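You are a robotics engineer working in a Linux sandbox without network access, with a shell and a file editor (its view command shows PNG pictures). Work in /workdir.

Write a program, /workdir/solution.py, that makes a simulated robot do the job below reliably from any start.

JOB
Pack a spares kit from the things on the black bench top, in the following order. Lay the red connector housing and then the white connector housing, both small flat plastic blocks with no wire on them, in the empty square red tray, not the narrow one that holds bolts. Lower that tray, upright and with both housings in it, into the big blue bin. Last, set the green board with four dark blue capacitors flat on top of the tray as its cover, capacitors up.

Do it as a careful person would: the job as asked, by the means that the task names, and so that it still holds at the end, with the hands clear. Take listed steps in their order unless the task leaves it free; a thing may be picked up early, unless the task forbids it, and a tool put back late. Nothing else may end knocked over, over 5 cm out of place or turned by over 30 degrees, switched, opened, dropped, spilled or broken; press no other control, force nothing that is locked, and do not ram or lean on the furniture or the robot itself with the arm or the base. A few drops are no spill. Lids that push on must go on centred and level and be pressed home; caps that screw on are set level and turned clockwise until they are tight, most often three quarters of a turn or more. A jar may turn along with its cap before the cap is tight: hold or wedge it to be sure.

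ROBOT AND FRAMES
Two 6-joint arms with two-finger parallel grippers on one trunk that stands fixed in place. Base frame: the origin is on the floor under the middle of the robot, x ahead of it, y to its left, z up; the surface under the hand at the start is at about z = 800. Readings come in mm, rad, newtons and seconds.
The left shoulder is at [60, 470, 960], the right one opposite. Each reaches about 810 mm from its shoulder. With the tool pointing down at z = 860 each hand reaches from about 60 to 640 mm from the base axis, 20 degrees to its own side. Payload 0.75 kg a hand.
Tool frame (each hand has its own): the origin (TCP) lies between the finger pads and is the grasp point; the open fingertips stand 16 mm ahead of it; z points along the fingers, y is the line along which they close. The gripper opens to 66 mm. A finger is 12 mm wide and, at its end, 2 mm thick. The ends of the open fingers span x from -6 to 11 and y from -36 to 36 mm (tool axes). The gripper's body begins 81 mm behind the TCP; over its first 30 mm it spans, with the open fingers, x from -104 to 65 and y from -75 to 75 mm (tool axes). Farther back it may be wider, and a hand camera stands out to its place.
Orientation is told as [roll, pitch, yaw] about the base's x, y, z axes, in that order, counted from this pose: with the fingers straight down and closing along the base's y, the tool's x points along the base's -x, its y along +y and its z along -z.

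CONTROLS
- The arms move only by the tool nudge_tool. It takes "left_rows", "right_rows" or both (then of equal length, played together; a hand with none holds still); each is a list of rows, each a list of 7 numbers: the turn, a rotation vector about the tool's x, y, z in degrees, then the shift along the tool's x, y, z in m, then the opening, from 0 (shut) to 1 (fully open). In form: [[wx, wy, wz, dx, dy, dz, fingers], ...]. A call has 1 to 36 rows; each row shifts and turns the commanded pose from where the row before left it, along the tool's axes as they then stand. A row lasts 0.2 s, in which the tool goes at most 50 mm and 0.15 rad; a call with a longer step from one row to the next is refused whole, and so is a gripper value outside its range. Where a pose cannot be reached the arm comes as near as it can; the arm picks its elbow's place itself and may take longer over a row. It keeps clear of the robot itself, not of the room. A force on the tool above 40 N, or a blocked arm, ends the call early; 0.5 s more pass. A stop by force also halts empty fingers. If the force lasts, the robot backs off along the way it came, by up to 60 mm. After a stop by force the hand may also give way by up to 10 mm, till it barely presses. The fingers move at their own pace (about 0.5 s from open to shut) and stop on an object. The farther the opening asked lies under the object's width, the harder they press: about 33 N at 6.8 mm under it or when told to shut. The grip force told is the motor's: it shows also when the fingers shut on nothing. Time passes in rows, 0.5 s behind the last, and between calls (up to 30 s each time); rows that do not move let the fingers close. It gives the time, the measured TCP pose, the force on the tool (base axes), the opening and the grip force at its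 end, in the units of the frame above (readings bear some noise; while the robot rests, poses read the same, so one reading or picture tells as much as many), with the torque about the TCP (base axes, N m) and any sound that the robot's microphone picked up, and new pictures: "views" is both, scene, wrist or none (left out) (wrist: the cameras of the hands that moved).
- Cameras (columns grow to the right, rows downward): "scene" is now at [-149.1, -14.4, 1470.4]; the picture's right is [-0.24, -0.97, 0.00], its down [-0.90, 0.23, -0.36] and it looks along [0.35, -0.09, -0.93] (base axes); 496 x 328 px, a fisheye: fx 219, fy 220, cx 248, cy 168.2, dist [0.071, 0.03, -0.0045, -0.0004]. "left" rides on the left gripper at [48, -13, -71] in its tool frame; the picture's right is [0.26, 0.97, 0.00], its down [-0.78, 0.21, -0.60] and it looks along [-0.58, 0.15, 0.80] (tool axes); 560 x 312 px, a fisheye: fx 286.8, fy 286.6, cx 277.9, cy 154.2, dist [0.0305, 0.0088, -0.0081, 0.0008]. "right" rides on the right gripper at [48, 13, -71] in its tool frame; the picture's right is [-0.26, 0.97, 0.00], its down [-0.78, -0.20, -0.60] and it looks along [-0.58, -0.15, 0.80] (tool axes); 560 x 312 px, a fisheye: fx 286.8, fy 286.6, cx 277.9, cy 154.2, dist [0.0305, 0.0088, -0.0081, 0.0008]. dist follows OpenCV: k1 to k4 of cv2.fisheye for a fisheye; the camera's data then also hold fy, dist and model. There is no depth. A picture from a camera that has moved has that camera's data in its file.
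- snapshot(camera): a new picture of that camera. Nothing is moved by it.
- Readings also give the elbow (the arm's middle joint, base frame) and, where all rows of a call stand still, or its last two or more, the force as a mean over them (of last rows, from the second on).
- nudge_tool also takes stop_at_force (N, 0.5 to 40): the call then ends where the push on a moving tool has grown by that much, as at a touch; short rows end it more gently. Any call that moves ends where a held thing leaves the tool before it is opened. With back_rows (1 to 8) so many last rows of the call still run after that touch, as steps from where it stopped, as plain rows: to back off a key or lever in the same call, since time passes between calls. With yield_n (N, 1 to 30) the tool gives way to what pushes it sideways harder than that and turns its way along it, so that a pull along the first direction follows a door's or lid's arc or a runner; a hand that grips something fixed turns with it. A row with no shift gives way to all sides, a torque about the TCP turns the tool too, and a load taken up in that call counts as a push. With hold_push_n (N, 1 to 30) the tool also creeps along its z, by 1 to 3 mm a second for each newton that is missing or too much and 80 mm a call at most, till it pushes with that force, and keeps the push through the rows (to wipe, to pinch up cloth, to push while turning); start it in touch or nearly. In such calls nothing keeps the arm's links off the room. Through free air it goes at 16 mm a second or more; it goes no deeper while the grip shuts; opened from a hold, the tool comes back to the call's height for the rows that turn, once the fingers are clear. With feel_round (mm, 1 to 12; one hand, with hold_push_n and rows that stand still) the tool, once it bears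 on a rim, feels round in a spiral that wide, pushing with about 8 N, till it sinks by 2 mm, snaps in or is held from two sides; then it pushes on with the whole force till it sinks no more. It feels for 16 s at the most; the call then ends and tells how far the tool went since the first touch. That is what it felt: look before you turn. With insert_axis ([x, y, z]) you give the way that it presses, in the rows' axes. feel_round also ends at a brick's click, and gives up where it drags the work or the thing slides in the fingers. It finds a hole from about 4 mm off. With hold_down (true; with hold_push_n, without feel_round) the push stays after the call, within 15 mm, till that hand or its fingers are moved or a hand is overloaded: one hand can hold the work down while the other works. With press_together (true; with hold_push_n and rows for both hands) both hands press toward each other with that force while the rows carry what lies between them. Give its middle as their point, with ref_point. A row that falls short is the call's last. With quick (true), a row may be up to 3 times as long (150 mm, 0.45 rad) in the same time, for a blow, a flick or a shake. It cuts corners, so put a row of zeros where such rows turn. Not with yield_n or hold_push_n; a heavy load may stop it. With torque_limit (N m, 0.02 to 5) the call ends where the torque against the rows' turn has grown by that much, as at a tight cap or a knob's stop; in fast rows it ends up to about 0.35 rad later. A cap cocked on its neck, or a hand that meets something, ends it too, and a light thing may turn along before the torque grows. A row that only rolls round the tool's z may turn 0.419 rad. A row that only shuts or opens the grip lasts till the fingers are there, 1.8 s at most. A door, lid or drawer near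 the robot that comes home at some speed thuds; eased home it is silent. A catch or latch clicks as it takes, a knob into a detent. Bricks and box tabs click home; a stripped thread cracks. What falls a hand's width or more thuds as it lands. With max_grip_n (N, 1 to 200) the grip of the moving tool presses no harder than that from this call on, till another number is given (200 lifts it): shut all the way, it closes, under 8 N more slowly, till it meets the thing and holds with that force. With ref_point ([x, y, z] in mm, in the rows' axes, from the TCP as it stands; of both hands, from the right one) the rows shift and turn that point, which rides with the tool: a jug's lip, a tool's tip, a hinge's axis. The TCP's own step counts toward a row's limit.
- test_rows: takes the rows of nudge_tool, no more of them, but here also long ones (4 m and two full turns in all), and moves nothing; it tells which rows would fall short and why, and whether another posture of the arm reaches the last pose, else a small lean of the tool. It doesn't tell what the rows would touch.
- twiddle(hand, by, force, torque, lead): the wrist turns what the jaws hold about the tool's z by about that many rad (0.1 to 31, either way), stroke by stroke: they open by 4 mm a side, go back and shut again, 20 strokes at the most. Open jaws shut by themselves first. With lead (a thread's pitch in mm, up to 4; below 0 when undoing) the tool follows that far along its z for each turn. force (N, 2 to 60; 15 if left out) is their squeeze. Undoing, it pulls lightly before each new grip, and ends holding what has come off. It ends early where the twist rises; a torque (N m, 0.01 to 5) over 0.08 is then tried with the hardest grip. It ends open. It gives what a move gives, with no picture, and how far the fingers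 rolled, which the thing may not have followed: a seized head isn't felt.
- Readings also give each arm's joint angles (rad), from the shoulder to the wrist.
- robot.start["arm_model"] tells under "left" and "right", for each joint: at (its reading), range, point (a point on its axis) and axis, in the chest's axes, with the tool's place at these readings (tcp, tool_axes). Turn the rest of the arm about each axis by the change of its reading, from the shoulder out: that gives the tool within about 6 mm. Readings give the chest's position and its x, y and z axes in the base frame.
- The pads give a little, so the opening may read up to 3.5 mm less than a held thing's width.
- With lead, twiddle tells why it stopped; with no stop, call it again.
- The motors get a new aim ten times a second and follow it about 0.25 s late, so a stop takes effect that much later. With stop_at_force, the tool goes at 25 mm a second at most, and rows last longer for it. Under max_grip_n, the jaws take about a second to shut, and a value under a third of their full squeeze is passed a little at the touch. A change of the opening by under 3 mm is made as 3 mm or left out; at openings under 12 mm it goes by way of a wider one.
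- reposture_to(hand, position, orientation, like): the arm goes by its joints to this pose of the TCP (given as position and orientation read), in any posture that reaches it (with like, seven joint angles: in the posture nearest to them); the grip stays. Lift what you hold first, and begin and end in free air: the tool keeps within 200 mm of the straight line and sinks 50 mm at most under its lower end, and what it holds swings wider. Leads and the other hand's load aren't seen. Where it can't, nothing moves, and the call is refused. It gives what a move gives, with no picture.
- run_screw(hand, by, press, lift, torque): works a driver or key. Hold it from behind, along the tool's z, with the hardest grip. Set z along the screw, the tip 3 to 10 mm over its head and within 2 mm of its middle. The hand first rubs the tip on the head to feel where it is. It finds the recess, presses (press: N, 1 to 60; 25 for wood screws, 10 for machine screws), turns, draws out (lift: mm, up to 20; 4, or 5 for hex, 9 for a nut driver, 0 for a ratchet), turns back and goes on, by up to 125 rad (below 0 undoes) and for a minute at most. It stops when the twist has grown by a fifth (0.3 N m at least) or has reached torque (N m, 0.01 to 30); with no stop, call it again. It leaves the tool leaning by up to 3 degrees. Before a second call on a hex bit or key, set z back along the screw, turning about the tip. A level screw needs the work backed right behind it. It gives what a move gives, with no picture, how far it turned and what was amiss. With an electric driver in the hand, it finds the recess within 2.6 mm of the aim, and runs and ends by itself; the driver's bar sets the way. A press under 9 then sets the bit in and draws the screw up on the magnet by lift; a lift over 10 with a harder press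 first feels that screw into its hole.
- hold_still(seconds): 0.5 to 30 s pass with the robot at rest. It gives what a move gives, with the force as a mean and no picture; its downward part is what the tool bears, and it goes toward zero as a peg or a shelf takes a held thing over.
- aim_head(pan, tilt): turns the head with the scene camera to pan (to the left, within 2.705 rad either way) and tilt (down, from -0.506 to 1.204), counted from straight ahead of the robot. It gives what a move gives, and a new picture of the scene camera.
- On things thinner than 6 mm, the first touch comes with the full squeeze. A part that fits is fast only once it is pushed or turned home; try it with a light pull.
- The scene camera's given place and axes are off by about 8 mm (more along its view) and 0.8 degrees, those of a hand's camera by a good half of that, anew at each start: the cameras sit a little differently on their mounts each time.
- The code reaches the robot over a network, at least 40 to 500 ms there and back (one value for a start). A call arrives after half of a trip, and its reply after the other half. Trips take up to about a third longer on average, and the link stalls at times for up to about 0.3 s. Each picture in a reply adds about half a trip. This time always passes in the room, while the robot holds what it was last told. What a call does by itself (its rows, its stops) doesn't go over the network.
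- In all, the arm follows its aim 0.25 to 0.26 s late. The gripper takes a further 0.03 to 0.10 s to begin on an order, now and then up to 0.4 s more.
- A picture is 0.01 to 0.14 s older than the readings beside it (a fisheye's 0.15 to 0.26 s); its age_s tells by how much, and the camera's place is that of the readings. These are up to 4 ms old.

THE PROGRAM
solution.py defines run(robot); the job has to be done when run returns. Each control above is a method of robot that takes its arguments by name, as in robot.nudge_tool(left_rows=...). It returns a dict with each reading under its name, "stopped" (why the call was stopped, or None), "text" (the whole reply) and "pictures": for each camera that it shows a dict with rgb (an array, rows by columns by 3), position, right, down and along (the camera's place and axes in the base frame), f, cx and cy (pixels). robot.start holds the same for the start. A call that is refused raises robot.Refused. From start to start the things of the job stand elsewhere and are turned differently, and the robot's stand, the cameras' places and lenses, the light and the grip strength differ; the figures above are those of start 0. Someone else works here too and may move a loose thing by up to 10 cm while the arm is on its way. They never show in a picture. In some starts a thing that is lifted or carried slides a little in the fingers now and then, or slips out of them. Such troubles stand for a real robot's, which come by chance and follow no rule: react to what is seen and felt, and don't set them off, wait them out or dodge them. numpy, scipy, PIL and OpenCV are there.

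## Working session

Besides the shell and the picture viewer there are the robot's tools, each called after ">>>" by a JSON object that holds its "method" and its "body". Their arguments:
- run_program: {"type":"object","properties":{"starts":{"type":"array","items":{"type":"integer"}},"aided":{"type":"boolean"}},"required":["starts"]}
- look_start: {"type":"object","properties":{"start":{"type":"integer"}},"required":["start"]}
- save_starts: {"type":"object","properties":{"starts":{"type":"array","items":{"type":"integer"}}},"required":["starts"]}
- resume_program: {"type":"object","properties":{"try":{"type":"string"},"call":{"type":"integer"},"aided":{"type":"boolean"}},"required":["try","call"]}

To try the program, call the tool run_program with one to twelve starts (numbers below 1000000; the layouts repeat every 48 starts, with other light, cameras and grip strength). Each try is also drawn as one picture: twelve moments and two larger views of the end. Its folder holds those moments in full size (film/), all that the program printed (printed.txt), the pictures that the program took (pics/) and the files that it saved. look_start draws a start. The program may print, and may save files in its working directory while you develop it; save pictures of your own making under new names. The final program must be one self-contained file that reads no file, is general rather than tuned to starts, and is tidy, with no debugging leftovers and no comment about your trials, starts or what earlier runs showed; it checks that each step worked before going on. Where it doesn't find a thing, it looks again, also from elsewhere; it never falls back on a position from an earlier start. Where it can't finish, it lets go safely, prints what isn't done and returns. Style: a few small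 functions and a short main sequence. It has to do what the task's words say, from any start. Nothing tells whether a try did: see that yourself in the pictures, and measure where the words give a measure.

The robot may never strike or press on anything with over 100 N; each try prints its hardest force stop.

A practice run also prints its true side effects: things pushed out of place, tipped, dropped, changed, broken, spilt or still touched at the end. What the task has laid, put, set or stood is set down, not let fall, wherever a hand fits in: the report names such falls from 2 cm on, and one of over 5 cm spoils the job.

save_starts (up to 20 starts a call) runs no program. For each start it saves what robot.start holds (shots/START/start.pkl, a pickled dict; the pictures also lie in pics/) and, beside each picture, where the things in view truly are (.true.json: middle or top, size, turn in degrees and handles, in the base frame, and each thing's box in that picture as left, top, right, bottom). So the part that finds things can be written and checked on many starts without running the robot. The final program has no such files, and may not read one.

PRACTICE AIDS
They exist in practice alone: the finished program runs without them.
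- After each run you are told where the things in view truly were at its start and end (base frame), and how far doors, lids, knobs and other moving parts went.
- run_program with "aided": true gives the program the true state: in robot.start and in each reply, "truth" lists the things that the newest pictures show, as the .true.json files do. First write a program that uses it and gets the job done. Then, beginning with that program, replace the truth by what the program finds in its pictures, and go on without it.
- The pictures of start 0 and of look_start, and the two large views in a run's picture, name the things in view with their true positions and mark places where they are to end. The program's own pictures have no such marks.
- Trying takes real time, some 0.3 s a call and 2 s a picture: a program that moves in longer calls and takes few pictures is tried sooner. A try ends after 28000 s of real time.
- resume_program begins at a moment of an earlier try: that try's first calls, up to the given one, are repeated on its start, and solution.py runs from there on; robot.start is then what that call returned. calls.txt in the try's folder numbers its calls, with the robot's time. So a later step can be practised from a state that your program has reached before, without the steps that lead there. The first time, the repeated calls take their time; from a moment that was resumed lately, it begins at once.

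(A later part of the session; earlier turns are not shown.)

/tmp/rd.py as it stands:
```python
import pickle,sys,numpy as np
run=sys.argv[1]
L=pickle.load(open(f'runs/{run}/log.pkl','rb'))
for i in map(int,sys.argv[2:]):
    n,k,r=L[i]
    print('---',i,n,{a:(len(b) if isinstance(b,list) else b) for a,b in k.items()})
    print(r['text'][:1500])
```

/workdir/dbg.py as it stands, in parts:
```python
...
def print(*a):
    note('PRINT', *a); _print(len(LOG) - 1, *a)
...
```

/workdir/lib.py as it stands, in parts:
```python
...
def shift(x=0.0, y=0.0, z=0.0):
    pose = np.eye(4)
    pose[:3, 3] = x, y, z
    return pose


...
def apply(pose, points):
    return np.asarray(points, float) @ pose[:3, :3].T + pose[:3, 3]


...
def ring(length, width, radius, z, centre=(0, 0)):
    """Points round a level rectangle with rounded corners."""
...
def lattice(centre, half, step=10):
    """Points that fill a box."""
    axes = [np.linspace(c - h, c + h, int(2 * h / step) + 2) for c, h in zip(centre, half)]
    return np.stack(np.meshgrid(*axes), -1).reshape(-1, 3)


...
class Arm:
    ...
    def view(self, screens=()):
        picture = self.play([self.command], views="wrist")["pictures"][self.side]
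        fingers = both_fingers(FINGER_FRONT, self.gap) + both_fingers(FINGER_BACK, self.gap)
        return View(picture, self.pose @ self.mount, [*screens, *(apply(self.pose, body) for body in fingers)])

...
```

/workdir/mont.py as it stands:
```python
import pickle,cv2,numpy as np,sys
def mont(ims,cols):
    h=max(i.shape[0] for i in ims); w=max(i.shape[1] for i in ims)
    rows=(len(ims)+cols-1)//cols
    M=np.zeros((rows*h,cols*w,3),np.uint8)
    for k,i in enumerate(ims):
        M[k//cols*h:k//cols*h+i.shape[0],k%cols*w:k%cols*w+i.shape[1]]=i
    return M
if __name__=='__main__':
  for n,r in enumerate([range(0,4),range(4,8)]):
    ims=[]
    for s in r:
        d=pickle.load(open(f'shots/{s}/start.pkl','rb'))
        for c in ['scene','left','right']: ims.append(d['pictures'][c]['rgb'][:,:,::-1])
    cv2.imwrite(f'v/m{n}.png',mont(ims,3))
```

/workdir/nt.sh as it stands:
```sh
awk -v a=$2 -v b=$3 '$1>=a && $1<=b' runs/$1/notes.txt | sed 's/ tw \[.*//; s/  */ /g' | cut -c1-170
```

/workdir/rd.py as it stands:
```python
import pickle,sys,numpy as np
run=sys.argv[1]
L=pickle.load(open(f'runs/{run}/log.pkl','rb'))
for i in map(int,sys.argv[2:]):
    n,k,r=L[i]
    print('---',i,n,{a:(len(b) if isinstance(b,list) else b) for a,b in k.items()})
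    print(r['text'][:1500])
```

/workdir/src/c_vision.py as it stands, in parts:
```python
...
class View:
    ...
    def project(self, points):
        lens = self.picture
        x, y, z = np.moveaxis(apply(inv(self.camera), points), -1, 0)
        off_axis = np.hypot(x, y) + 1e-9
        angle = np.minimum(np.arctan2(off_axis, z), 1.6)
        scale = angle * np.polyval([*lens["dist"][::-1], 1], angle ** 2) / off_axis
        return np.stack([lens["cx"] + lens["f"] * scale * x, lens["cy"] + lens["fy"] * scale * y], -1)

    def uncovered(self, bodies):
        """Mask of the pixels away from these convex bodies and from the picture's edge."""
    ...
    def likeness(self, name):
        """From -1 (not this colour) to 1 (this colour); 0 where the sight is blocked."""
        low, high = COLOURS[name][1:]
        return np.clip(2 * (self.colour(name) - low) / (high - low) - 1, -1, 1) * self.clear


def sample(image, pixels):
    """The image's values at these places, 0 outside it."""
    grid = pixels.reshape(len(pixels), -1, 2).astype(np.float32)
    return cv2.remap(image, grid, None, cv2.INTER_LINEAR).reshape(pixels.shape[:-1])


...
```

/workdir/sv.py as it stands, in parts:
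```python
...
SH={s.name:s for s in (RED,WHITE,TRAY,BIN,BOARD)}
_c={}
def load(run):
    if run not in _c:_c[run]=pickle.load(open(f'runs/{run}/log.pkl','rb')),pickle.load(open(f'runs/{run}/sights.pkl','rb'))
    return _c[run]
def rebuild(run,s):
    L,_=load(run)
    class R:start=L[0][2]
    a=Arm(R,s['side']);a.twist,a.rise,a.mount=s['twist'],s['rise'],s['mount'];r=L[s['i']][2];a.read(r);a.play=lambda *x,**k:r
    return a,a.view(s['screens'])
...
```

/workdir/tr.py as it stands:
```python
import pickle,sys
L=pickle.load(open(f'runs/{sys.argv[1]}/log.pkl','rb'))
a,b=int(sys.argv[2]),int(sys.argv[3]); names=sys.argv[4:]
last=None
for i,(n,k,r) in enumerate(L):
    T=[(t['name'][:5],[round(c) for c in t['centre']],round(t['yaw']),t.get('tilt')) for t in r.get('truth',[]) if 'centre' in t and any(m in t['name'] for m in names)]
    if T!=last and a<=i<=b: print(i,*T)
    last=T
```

```bash
cd /workdir; sh nt.sh 016_start21 90 150; python3 sv.py 016_start21:102,104,106,108 c=2
```

```text
 90 sight l tray r130 first 1.00/0.91 best 1.00/0.91 at [469.5 69.9 800. ] yaw 11.2 tilt 0.0 moved 0.4 err [ 0.5 -2.1] 1.2
 90 PICK right tray grasp [37] lean 24 open 26 t 152.4
 94 sight r tray r0 first 1.00/0.42 best 1.00/0.42 at [468.3 72.8 799.1] yaw 9.9 tilt 0.3 moved 3.1 err [-0.7 0.8] -0.1
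 98 lower r from [ 1.4 -6.6 33.4] to [1.2 3.3 1.1] lead [0.8 2.6 5.7] calls 4 stretch 565
 99 grip 0 gap 2.4 force 13.8
101 carry underside [87, 114] lead [ 0.2 -1.2 10. ] gap 2.4
102 sight r bin r0 first 0.00/0.00 best 0.00/0.00 NONE
103 carry underside [141] lead [ 2.8 1.4 13.2] gap 2.4
104 sight r bin r0 first 0.00/0.00 best 0.00/0.00 NONE
105 carry underside [142] lead [ 2.4 1.1 11.9] gap 2.4
106 sight r bin r0 first 0.00/0.00 best 0.00/0.00 NONE
107 carry underside [143] lead [ 2.2 0.8 11.4] gap 2.4
108 sight r bin r0 first 0.00/0.00 best 0.00/0.00 NONE
109 carry underside [83] lead [-0.4 4. 12.2] gap 2.4
115 lower r from [-0.4 -2.3 21.5] to [2.7 3.2 3.8] lead [-1.7 1.6 -7.4] calls 5 stretch 565
116 grip 24 gap 24.3 force 0.2
118 grip 24.3 gap 24.3 force 0.1
118 PRINT Trying again: the bin is not where it was.
120 sight r bin r130 first 1.00/0.58 best 1.00/0.58 at [ 390.6 -353.3 800. ] yaw 152.7 tilt 0.0 moved 1.2 err [0.6 1.7] -0.3
123 sight l tray r130 first 1.00/0.93 best 1.00/0.93 at [471.7 71.1 800. ] yaw 11.5 tilt 0.0 moved 3.8 err [-0.3 -0.9] 1.5
124 sight l red h r130 first 0.97/1.00 best 0.97/1.00 at [491.5 60.3 802.9] yaw 147.2 tilt 0.1 moved 0.0 err [ 1.5 -1.7] 2.2
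125 sight l white r130 first 1.00/1.00 best 1.00/1.00 at [457.8 66.8 801.6] yaw 72.2 tilt 0.1 moved 0.1 err [ 0.8 -2.2] 1.2
127 sight l tray r130 first 1.00/0.93 best 1.00/0.93 at [472.3 70.5 800. ] yaw 11.6 tilt 0.0 moved 0.9 err [ 0.3 -1.5] 1.6
127 PICK right tray grasp [37] lean 24 open 26 t 218.9
131 sight r tray r0 first 1.00/0.41 best 1.00/0.41 at [470.3 74.4 799. ] yaw 9.5 tilt 0.3 moved 4.4 err [-1.7 2.4] -0.5
135 sight r tray r0 first 1.00/0.41 best 1.00/0.41 at [470.1 74.4 799.2] yaw 9.6 tilt 0.2 moved 0.1 err [-1.9 2.4] -0.4
139 lower r from [-0.8 -2.9 31.1] to [ 0.4 2.4 -1.2] lead [1. 3.5 8. ] calls 4 stretch 568
140 grip 0 gap 2.4 force 13.4
142 carry underside [86, 114] lead [ 1. -0.9 9.8] gap 2.4
143 sight r bin r0 first 0.73/0.15 best 0.73/0.15 at [ 392.2 -355.3 800.5] yaw 152.5 tilt 0.2 moved 2.5 err [ 2.2 -0.3] -0.5
144 carry underside [119] lead [6.8 0.7 4.8] gap 2.4
150 lower r from [-2.3 1. 27.8] to [ 0.7 -0.4 1.8] lead [ 1.6 -0.6 -4.4] calls 5 stretch 399
```

View /workdir/v/a.png

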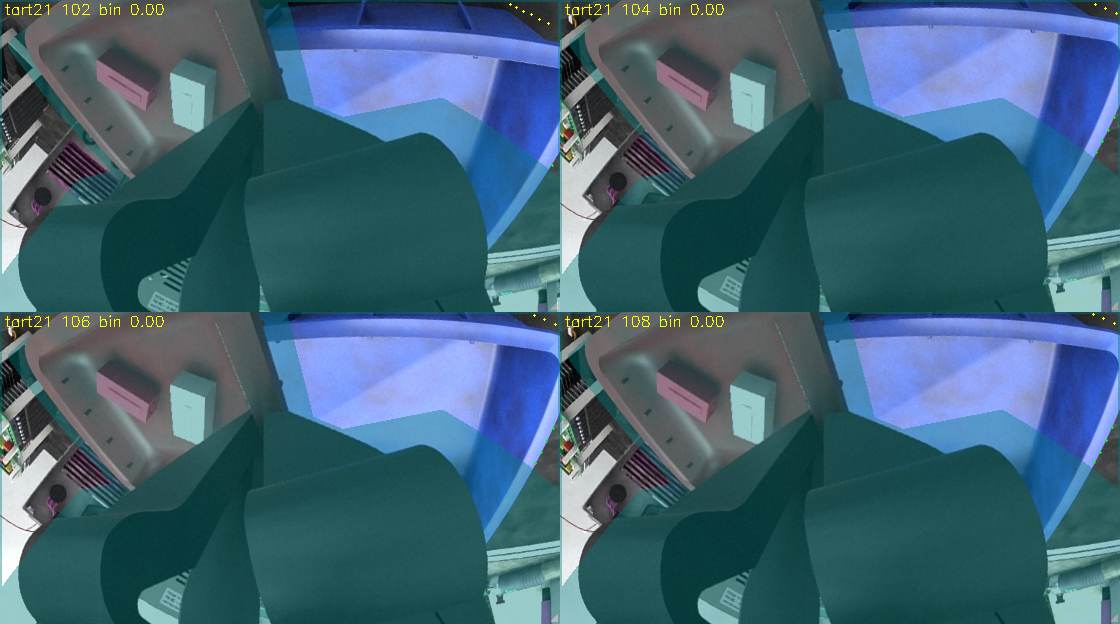

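```bash
cd /workdir; cat > t_fill.py <<'E'
from sv import *
import glob,sv
np.set_printoptions(suppress=True,precision=2,linewidth=150)
def fills(view, shape, place):
    colour, body, _ = shape.parts[0]
    outside, beyond = (view.uncovered([apply(place, body * (scale, scale, 1))]) for scale in (1, 1.6))
    wrong = view.likeness(colour) * (2 * outside - 1) > 0.5
    return wrong[beyond == 0].sum() / (view.clear[beyond == 0].sum() + 1)
A=[]
for pre in sys.argv[1:]:
  for d in sorted(glob.glob('runs/'+pre+'_*')):
    run=d[5:]; sv._c.clear(); L,S=load(run)
    for s in S:
        if not s['held']: continue
        a,v=rebuild(run,s); sh=SH[s['shape']]
        o=[fills(v,sh,s['guess'])]+[np.median([fills(v,sh,shift(r*np.cos(t),r*np.sin(t))@s['guess']) for t in np.arange(6)*1.047]) for r in (30,60,100)]
        A.append((s['shape'],s['held'],s['place'] is None,*o))
for k in sorted({a[:3] for a in A}):
    X=np.array([a[3:] for a in A if a[:3]==k]); print(k,len(X),'true max',np.sort(X[:,0])[-4:],'median',np.median(X,0),'min',X.min(0))
E
python3 t_fill.py 016 014; sh nt.sh 016_start11 128 200
```

```text
('bin', 'board', False) 22 true max [0.05 0.06 0.09 0.11] median [0.03 0.14 0.3  0.44] min [0.02 0.06 0.16 0.32]
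('bin', 'board', True) 1 true max [0.] median [0.   0.04 0.11 0.27] min [0.   0.04 0.11 0.27]
('bin', 'tray', False) 19 true max [0.06 0.06 0.06 0.1 ] median [0.04 0.19 0.34 0.46] min [0.01 0.07 0.21 0.4 ]
('bin', 'tray', True) 4 true max [0.02 0.02 0.02 0.05] median [0.02 0.1  0.24 0.42] min [0.02 0.09 0.24 0.4 ]
('tray', 'red housing', False) 22 true max [0.08 0.11 0.11 0.25] median [0.04 0.3  0.44 0.56] min [0.01 0.17 0.26 0.46]
('tray', 'white housing', False) 19 true max [0.07 0.08 0.09 0.13] median [0.04 0.29 0.45 0.54] min [0.02 0.18 0.32 0.5 ]
131 lower r from [-1.6 -0.8 35.3] to [ 0.8 -0.1 -0.2] lead [-0. 0.5 3.1] calls 4 stretch 492
132 grip 0 gap 2.2 force 14.1
134 carry underside [91, 95] lead [0. 0. 0.] gap 0.0
135 grip 24 gap 24.0 force 0.2
135 PRINT Trying again: the right arm stopped short: stopped in row 1 (right hand): the held thing left the tool; the commanded pose is now the measured one.
139 sight r bin r130 first 1.00/0.55 best 1.00/0.55 at [ 420.2 -188. 800. ] yaw 82.2 tilt 0.0 moved 0.7 err [ 1.2 -6. ] 0.2
142 sight l tray r130 first 0.20/1.00 best 1.00/1.00 at [427.4 -4.3 800. ] yaw -29.9 tilt 0.0 moved 99.5 err [ 89.4 -52.3] -26.9
145 sight r tray r130 first 0.94/1.00 best 0.94/1.00 at [438. -6.4 800. ] yaw -29.7 tilt 0.0 moved 10.8 err [100. -54.4] -26.7
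146 sight r red h r130 first 0.03/1.00 best 1.00/0.60 NONE
148 sight r red h r130 first 0.00/1.00 best 0.97/1.00 at [334.1 92.5 804.6] yaw 95.3 tilt 0.2 moved 162.5 err [ 4.1 39.5] 2.3
151 sight l red h r130 first 0.57/1.00 best 1.00/1.00 at [324.9 98.5 800.8] yaw 93.7 tilt 0.0 moved 11.0 err [-5.1 45.5] 0.7
152 sight l white r130 first 0.00/1.00 best 0.95/1.00 at [325. 98.4 800.3] yaw -85.8 tilt 0.1 moved 139.4 err [-5. 45.4] 1.2
154 sight l red h r130 first 1.00/1.00 best 1.00/1.00 at [324.6 98. 800.9] yaw 94.2 tilt 0.0 moved 0.6 err [-5.4 45. ] 1.2
154 PICK left red housing grasp [17] lean 24 open 34 t 327.7
157 sight l red h r0 first 1.00/1.00 best 1.00/1.00 at [323.9 98.5 800.1] yaw 94.5 tilt 0.1 moved 0.8 err [-6.1 45.5] 1.5
160 lower l from [-1.5 0.3 22.8] to [-0. -1.3 0.2] lead [3.2 1. 4.4] calls 3 stretch 381
161 grip 0 gap 13.0 force 33.0
163 carry underside [42, 53] lead [ 2. -4.1 12.8] gap 13.0
164 sight l tray r0 first 0.96/0.66 best 0.96/0.66 at [429.1 -7.4 802.4] yaw -30.8 tilt 0.8 moved 9.0 err [-4.9 -9.4] -0.8
165 carry underside [53] lead [ 4.4 -4. 13.5] gap 13.0
175 lower l from [-3.2 1.1 21.1] to [ 4.3 -4.9 2. ] lead [ 1.4 1.5 -4.8] calls 9 stretch 524
176 grip 22 gap 21.8 force 0.1
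180 sight r tray r130 first 0.96/1.00 best 0.96/1.00 at [439.5 -5.9 800. ] yaw -29.6 tilt 0.0 moved 10.6 err [ 3.5 -7.9] 0.4
181 sight r red h r130 first 0.97/1.00 best 0.97/1.00 at [450. -24.5 803. ] yaw 135.4 tilt 0.1 moved 6.3 err [ 4. -7.5] 0.4
184 sight l white r130 first 0.00/1.00 best 1.00/0.40 NONE
189 sight l white r130 first 0.40/1.00 best 0.72/1.00 at [658.8 184.2 799.9] yaw 87.3 tilt 0.0 moved 42.1 err [212.8 201.2] 42.3
191 sight l white r130 first 0.70/1.00 best 0.78/1.00 at [663. 306.6 800.1] yaw 88.0 tilt 0.0 moved 122.4 err [217. 323.6] 43.0
193 sight l white r130 first 0.78/1.00 best 0.80/1.00 at [682.8 344.6 799.4] yaw 87.4 tilt 0.1 moved 42.9 err [393.8 149.6] 11.4
195 sight l white r130 first 0.10/1.00 best 1.00/1.00 at [285.8 190.7 801. ] yaw 165.8 tilt 0.1 moved 18.5 err [-3.2 -4.3] -0.2
195 PICK left white housing grasp [15] lean 13 open 34 t 409.4
198 sight l white r0 first 0.25/1.00 best 1.00/1.00 at [285.2 183.3 800.2] yaw 164.8 tilt 0.0 moved 7.4 err [ -3.8 -11.7] -1.2
```

```bash
cd /workdir; sh nt.sh 016_start11 84 131 | grep -v "sight . \(red\|white\)"; python3 tr.py 016_start11 128 152 "red connector" "housing" | cut -c1-150; python3 rd.py 016_start11 133 134 | grep -i "sound\|thud\|gap\|^t:\|right_pos\|stopped"; python3 sv.py 016_start11:146,152,189,191,193,195 c=2
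```

```text
 85 sight l tray r130 first 1.00/1.00 best 1.00/1.00 at [466. 90.4 800. ] yaw 115.1 tilt 0.0 moved 1.3 err [-2. -6.6] 0.1
 89 sight l tray r130 first 1.00/1.00 best 1.00/1.00 at [466.3 90.8 800. ] yaw 115.0 tilt 0.0 moved 0.5 err [-1.7 -6.2] -0.0
 89 PICK left tray grasp [20] lean 21 open 26 t 182.5
 92 sight l tray r0 first 1.00/0.44 best 1.00/0.44 at [461.6 84. 801.3] yaw 113.6 tilt 0.7 moved 8.3 err [ -6.4 -13. ] -1.4
 96 sight l tray r0 first 1.00/0.44 best 1.00/0.44 at [461.9 83.6 801.2] yaw 114.1 tilt 0.7 moved 0.5 err [ -6.1 -13.4] -0.9
100 lower l from [-1.6 1.2 33.1] to [ 0.7 -0.8 -0.6] lead [ 1.8 -0.3 4.5] calls 4 stretch 517
101 grip 0 gap 2.2 force 12.2
103 carry underside [32, 45] lead [ 2.3 -3. 21.5] gap 2.2
107 lower l from [-1.8 1.8 27.7] to [0.8 0.2 1.4] lead [ 2.3 -3.5 3.4] calls 3 stretch 404
108 grip 24 gap 24.2 force 0.0
112 sight r bin r130 first 1.00/0.56 best 1.00/0.56 at [ 420.1 -188.6 800. ] yaw 82.0 tilt 0.0 moved 1.0 err [ 1.1 -6.6] 0.0
115 sight l tray r130 first 1.00/0.96 best 1.00/0.96 at [323.4 42.2 800. ] yaw -0.0 tilt 0.0 moved 4.7 err [-1.6 -7.8] -0.0
119 sight l tray r130 first 1.00/0.95 best 1.00/0.95 at [324. 42.5 800. ] yaw 0.0 tilt 0.0 moved 0.7 err [-1. -7.5] 0.0
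119 PICK right tray grasp [37] lean 24 open 26 t 250.6
123 sight r tray r0 first 0.97/0.49 best 0.97/0.49 at [334.1 31.3 799. ] yaw -1.1 tilt 0.6 moved 15.1 err [ 9.1 -18.7] -1.1
127 sight r tray r0 first 0.91/0.41 best 0.91/0.41 at [334.8 32.3 798.4] yaw -0.1 tilt 0.6 moved 1.3 err [ 9.8 -17.7] -0.1
131 lower r from [-1.6 -0.8 35.3] to [ 0.8 -0.1 -0.2] lead [-0. 0.5 3.1] calls 4 stretch 492
132 ('conne', [340, 50, 809], 1, 1) ('conne', [308, 48, 809], -177, 1) ('red c', [325, 50, 811], 0, 1)
133 ('conne', [366, 57, 914], -4, 19) ('conne', [330, 53, 894], -177, 25) ('red c', [338, 48, 900], -3, 25)
134
t: 282.2
left_finger_gap: 66.0
right_position: [282.5, 28.8, 916.8]
right_finger_gap: 4.2
t: 283.6
left_finger_gap: 66.0
right_position: [282.2, 29.7, 920.6]
right_finger_gap: 0.0
heard: thud
stopped in row 1 (right hand): the held thing left the tool; the commanded pose is now the measured one
```

View /workdir/v/a.png

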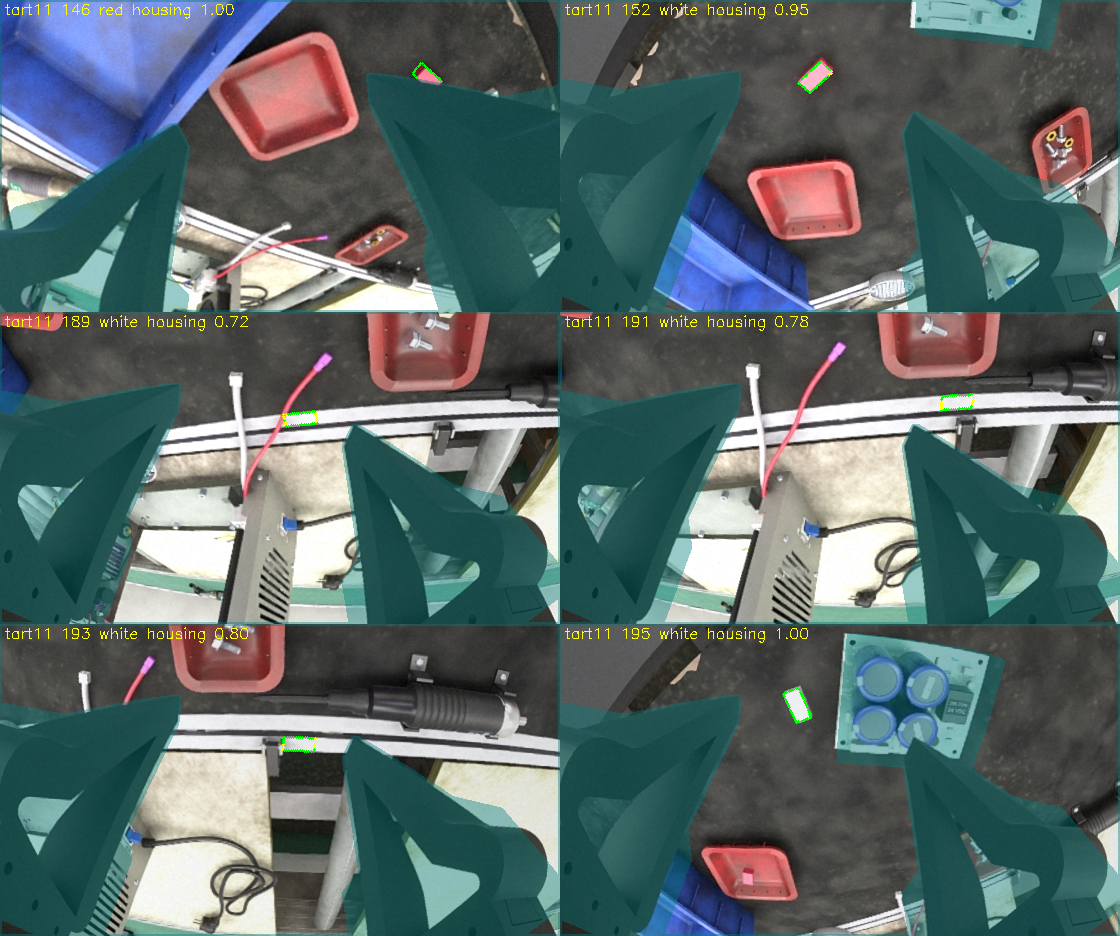

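```bash
cd /workdir; cat > an12.py <<'E'
from sv import *
import glob,sv
np.set_printoptions(suppress=True,precision=2,linewidth=150)
A=[]
for pre in sys.argv[1:]:
  for d in sorted(glob.glob('runs/'+pre+'_*')):
    run=d[5:]; sv._c.clear(); L,S=load(run)
    for s in S:
        if 'housing' not in s['shape'] or s['place'] is None: continue
        a,v=rebuild(run,s); sh=SH[s['shape']]; p=s['place']
        f=[f for f in s['fits'] if np.allclose(f[0][:3,3],p[:3,3])][0]
        top=v.project(apply(p,lattice((0,0,9),(9,3,0),3))); rim=v.project(apply(p,ring(40,26,12,9)))
        rgb=[np.median(sample(c,top)) for c in v.rgb]
        col=sh.parts[0][0]; like=v.likeness(col)
        A.append((run,s['i'],s['shape'],f[1],f[2],*rgb,sample(like,top).mean(),(sample(like,rim)>0).mean(),s['reach']))
pickle.dump(A,open('/tmp/A.pkl','wb'))
for n in ('red housing','white housing'):
    B=[a for a in A if a[2]==n]; print(n,len(B))
    for key,name in ((lambda a:a[8],'inside'),(lambda a:-a[9],'rim'),(lambda a:(a[5]-a[6])*(1 if n[0]=='r' else -1),'r-g'),(lambda a:a[3],'fit')):
        print(' ',name,[ (a[0][2]+a[0][9:],a[1],round(float(abs(key(a)) if name!='inside' else key(a)),2)) for a in sorted(B,key=key)[:9]])
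E
python3 an12.py 016 014 010
```

```text
red housing 313
  inside [('419', 29, -0.09), ('06', 31, 0.17), ('419', 83, 0.43), ('419', 151, 0.44), ('419', 35, 0.62), ('417', 29, 0.66), ('011', 181, 0.75), ('417', 33, 0.77), ('011', 40, 0.82)]
  rim [('610', 38, 0.2), ('611', 157, 0.2), ('618', 38, 0.2), ('618', 42, 0.2), ('623', 64, 0.2), ('410', 38, 0.2), ('417', 36, 0.2), ('418', 38, 0.2), ('05', 36, 0.2)]
  r-g [('419', 29, 41.1), ('06', 31, 45.5), ('419', 151, 49.33), ('419', 83, 50.09), ('419', 35, 53.63), ('417', 29, 54.47), ('011', 181, 55.76), ('417', 33, 57.04), ('411', 204, 57.84)]
  fit [('02', 78, 0.65), ('00', 31, 0.68), ('02', 143, 0.68), ('02', 53, 0.7), ('010', 233, 0.72), ('010', 235, 0.72), ('02', 110, 0.72), ('03', 51, 0.72), ('06', 31, 0.72)]
white housing 391
  inside [('611', 152, -0.39), ('411', 39, 0.0), ('411', 66, 0.0), ('411', 72, 0.0), ('411', 74, 0.0), ('411', 80, 0.0), ('411', 82, 0.0), ('411', 88, 0.0), ('411', 90, 0.0)]
  rim [('611', 191, 0.4), ('611', 189, 0.3), ('611', 193, 0.25), ('610', 66, 0.2), ('623', 70, 0.2), ('623', 74, 0.2), ('413', 64, 0.2), ('413', 68, 0.2), ('616', 67, 0.15)]
  r-g [('611', 152, 66.87), ('00', 82, 21.27), ('00', 29, 21.21), ('48', 66, 14.27), ('02', 112, 13.25), ('08', 260, 13.1), ('02', 145, 12.84), ('48', 206, 12.32), ('02', 58, 11.86)]
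  fit [('012', 82, 0.68), ('02', 55, 0.7), ('611', 189, 0.72), ('621', 32, 0.75), ('611', 191, 0.78), ('06', 84, 0.78), ('611', 193, 0.8), ('413', 68, 0.8), ('00', 180, 0.8)]
```

```bash
cd /workdir; python3 - <<'E'
import pickle,numpy as np
A=pickle.load(open('/tmp/A.pkl','rb'))
B=[a for a in A if a[2]=='white housing' and not (a[0]=='014_start11' and a[4]<0.6)]
print([(a[0][2]+a[0][9:],a[1],round(float(a[8]),2),[int(x) for x in a[5:8]]) for a in sorted(B,key=lambda a:a[8])[:12]])
B=[a for a in A if a[2]=='red housing']
print([(a[0][2]+a[0][9:],a[1],round(float(a[8]),2),[int(x) for x in a[5:8]]) for a in sorted(B,key=lambda a:a[8])[:8]])
print([(a[0][2]+a[0][9:],a[1],[int(x) for x in a[5:8]]) for a in sorted(B,key=lambda a:-a[6])[:8]])
E
python3 sv.py 014_start19:29,83 010_start6:31 016_start21:32 010_start2:78,55 010_start12:82 010_start0:31 z=3 crop=280 c=4
```

```text
[('611', 152, -0.39, [249, 182, 211]), ('610', 32, 1.0, [252, 255, 255]), ('610', 59, 1.0, [251, 255, 255]), ('610', 62, 1.0, [253, 255, 253]), ('610', 66, 1.0, [254, 256, 253]), ('610', 84, 1.0, [224, 232, 238]), ('610', 111, 1.0, [253, 255, 255]), ('610', 132, 1.0, [253, 255, 254]), ('610', 166, 1.0, [253, 255, 254]), ('611', 39, 1.0, [246, 250, 260]), ('611', 66, 1.0, [250, 252, 260]), ('611', 69, 1.0, [244, 248, 259])]
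[('419', 29, -0.09, [246, 205, 231]), ('06', 31, 0.17, [258, 213, 248]), ('419', 83, 0.43, [244, 194, 222]), ('419', 151, 0.44, [259, 209, 231]), ('419', 35, 0.62, [246, 192, 217]), ('417', 29, 0.66, [230, 175, 205]), ('011', 181, 0.75, [247, 191, 224]), ('417', 33, 0.77, [234, 177, 208])]
[('06', 31, [258, 213, 248]), ('419', 151, [259, 209, 231]), ('419', 29, [246, 205, 231]), ('02', 31, [263, 204, 220]), ('419', 83, [244, 194, 222]), ('02', 53, [262, 194, 211]), ('419', 35, [246, 192, 217]), ('02', 78, [263, 192, 211])]
```

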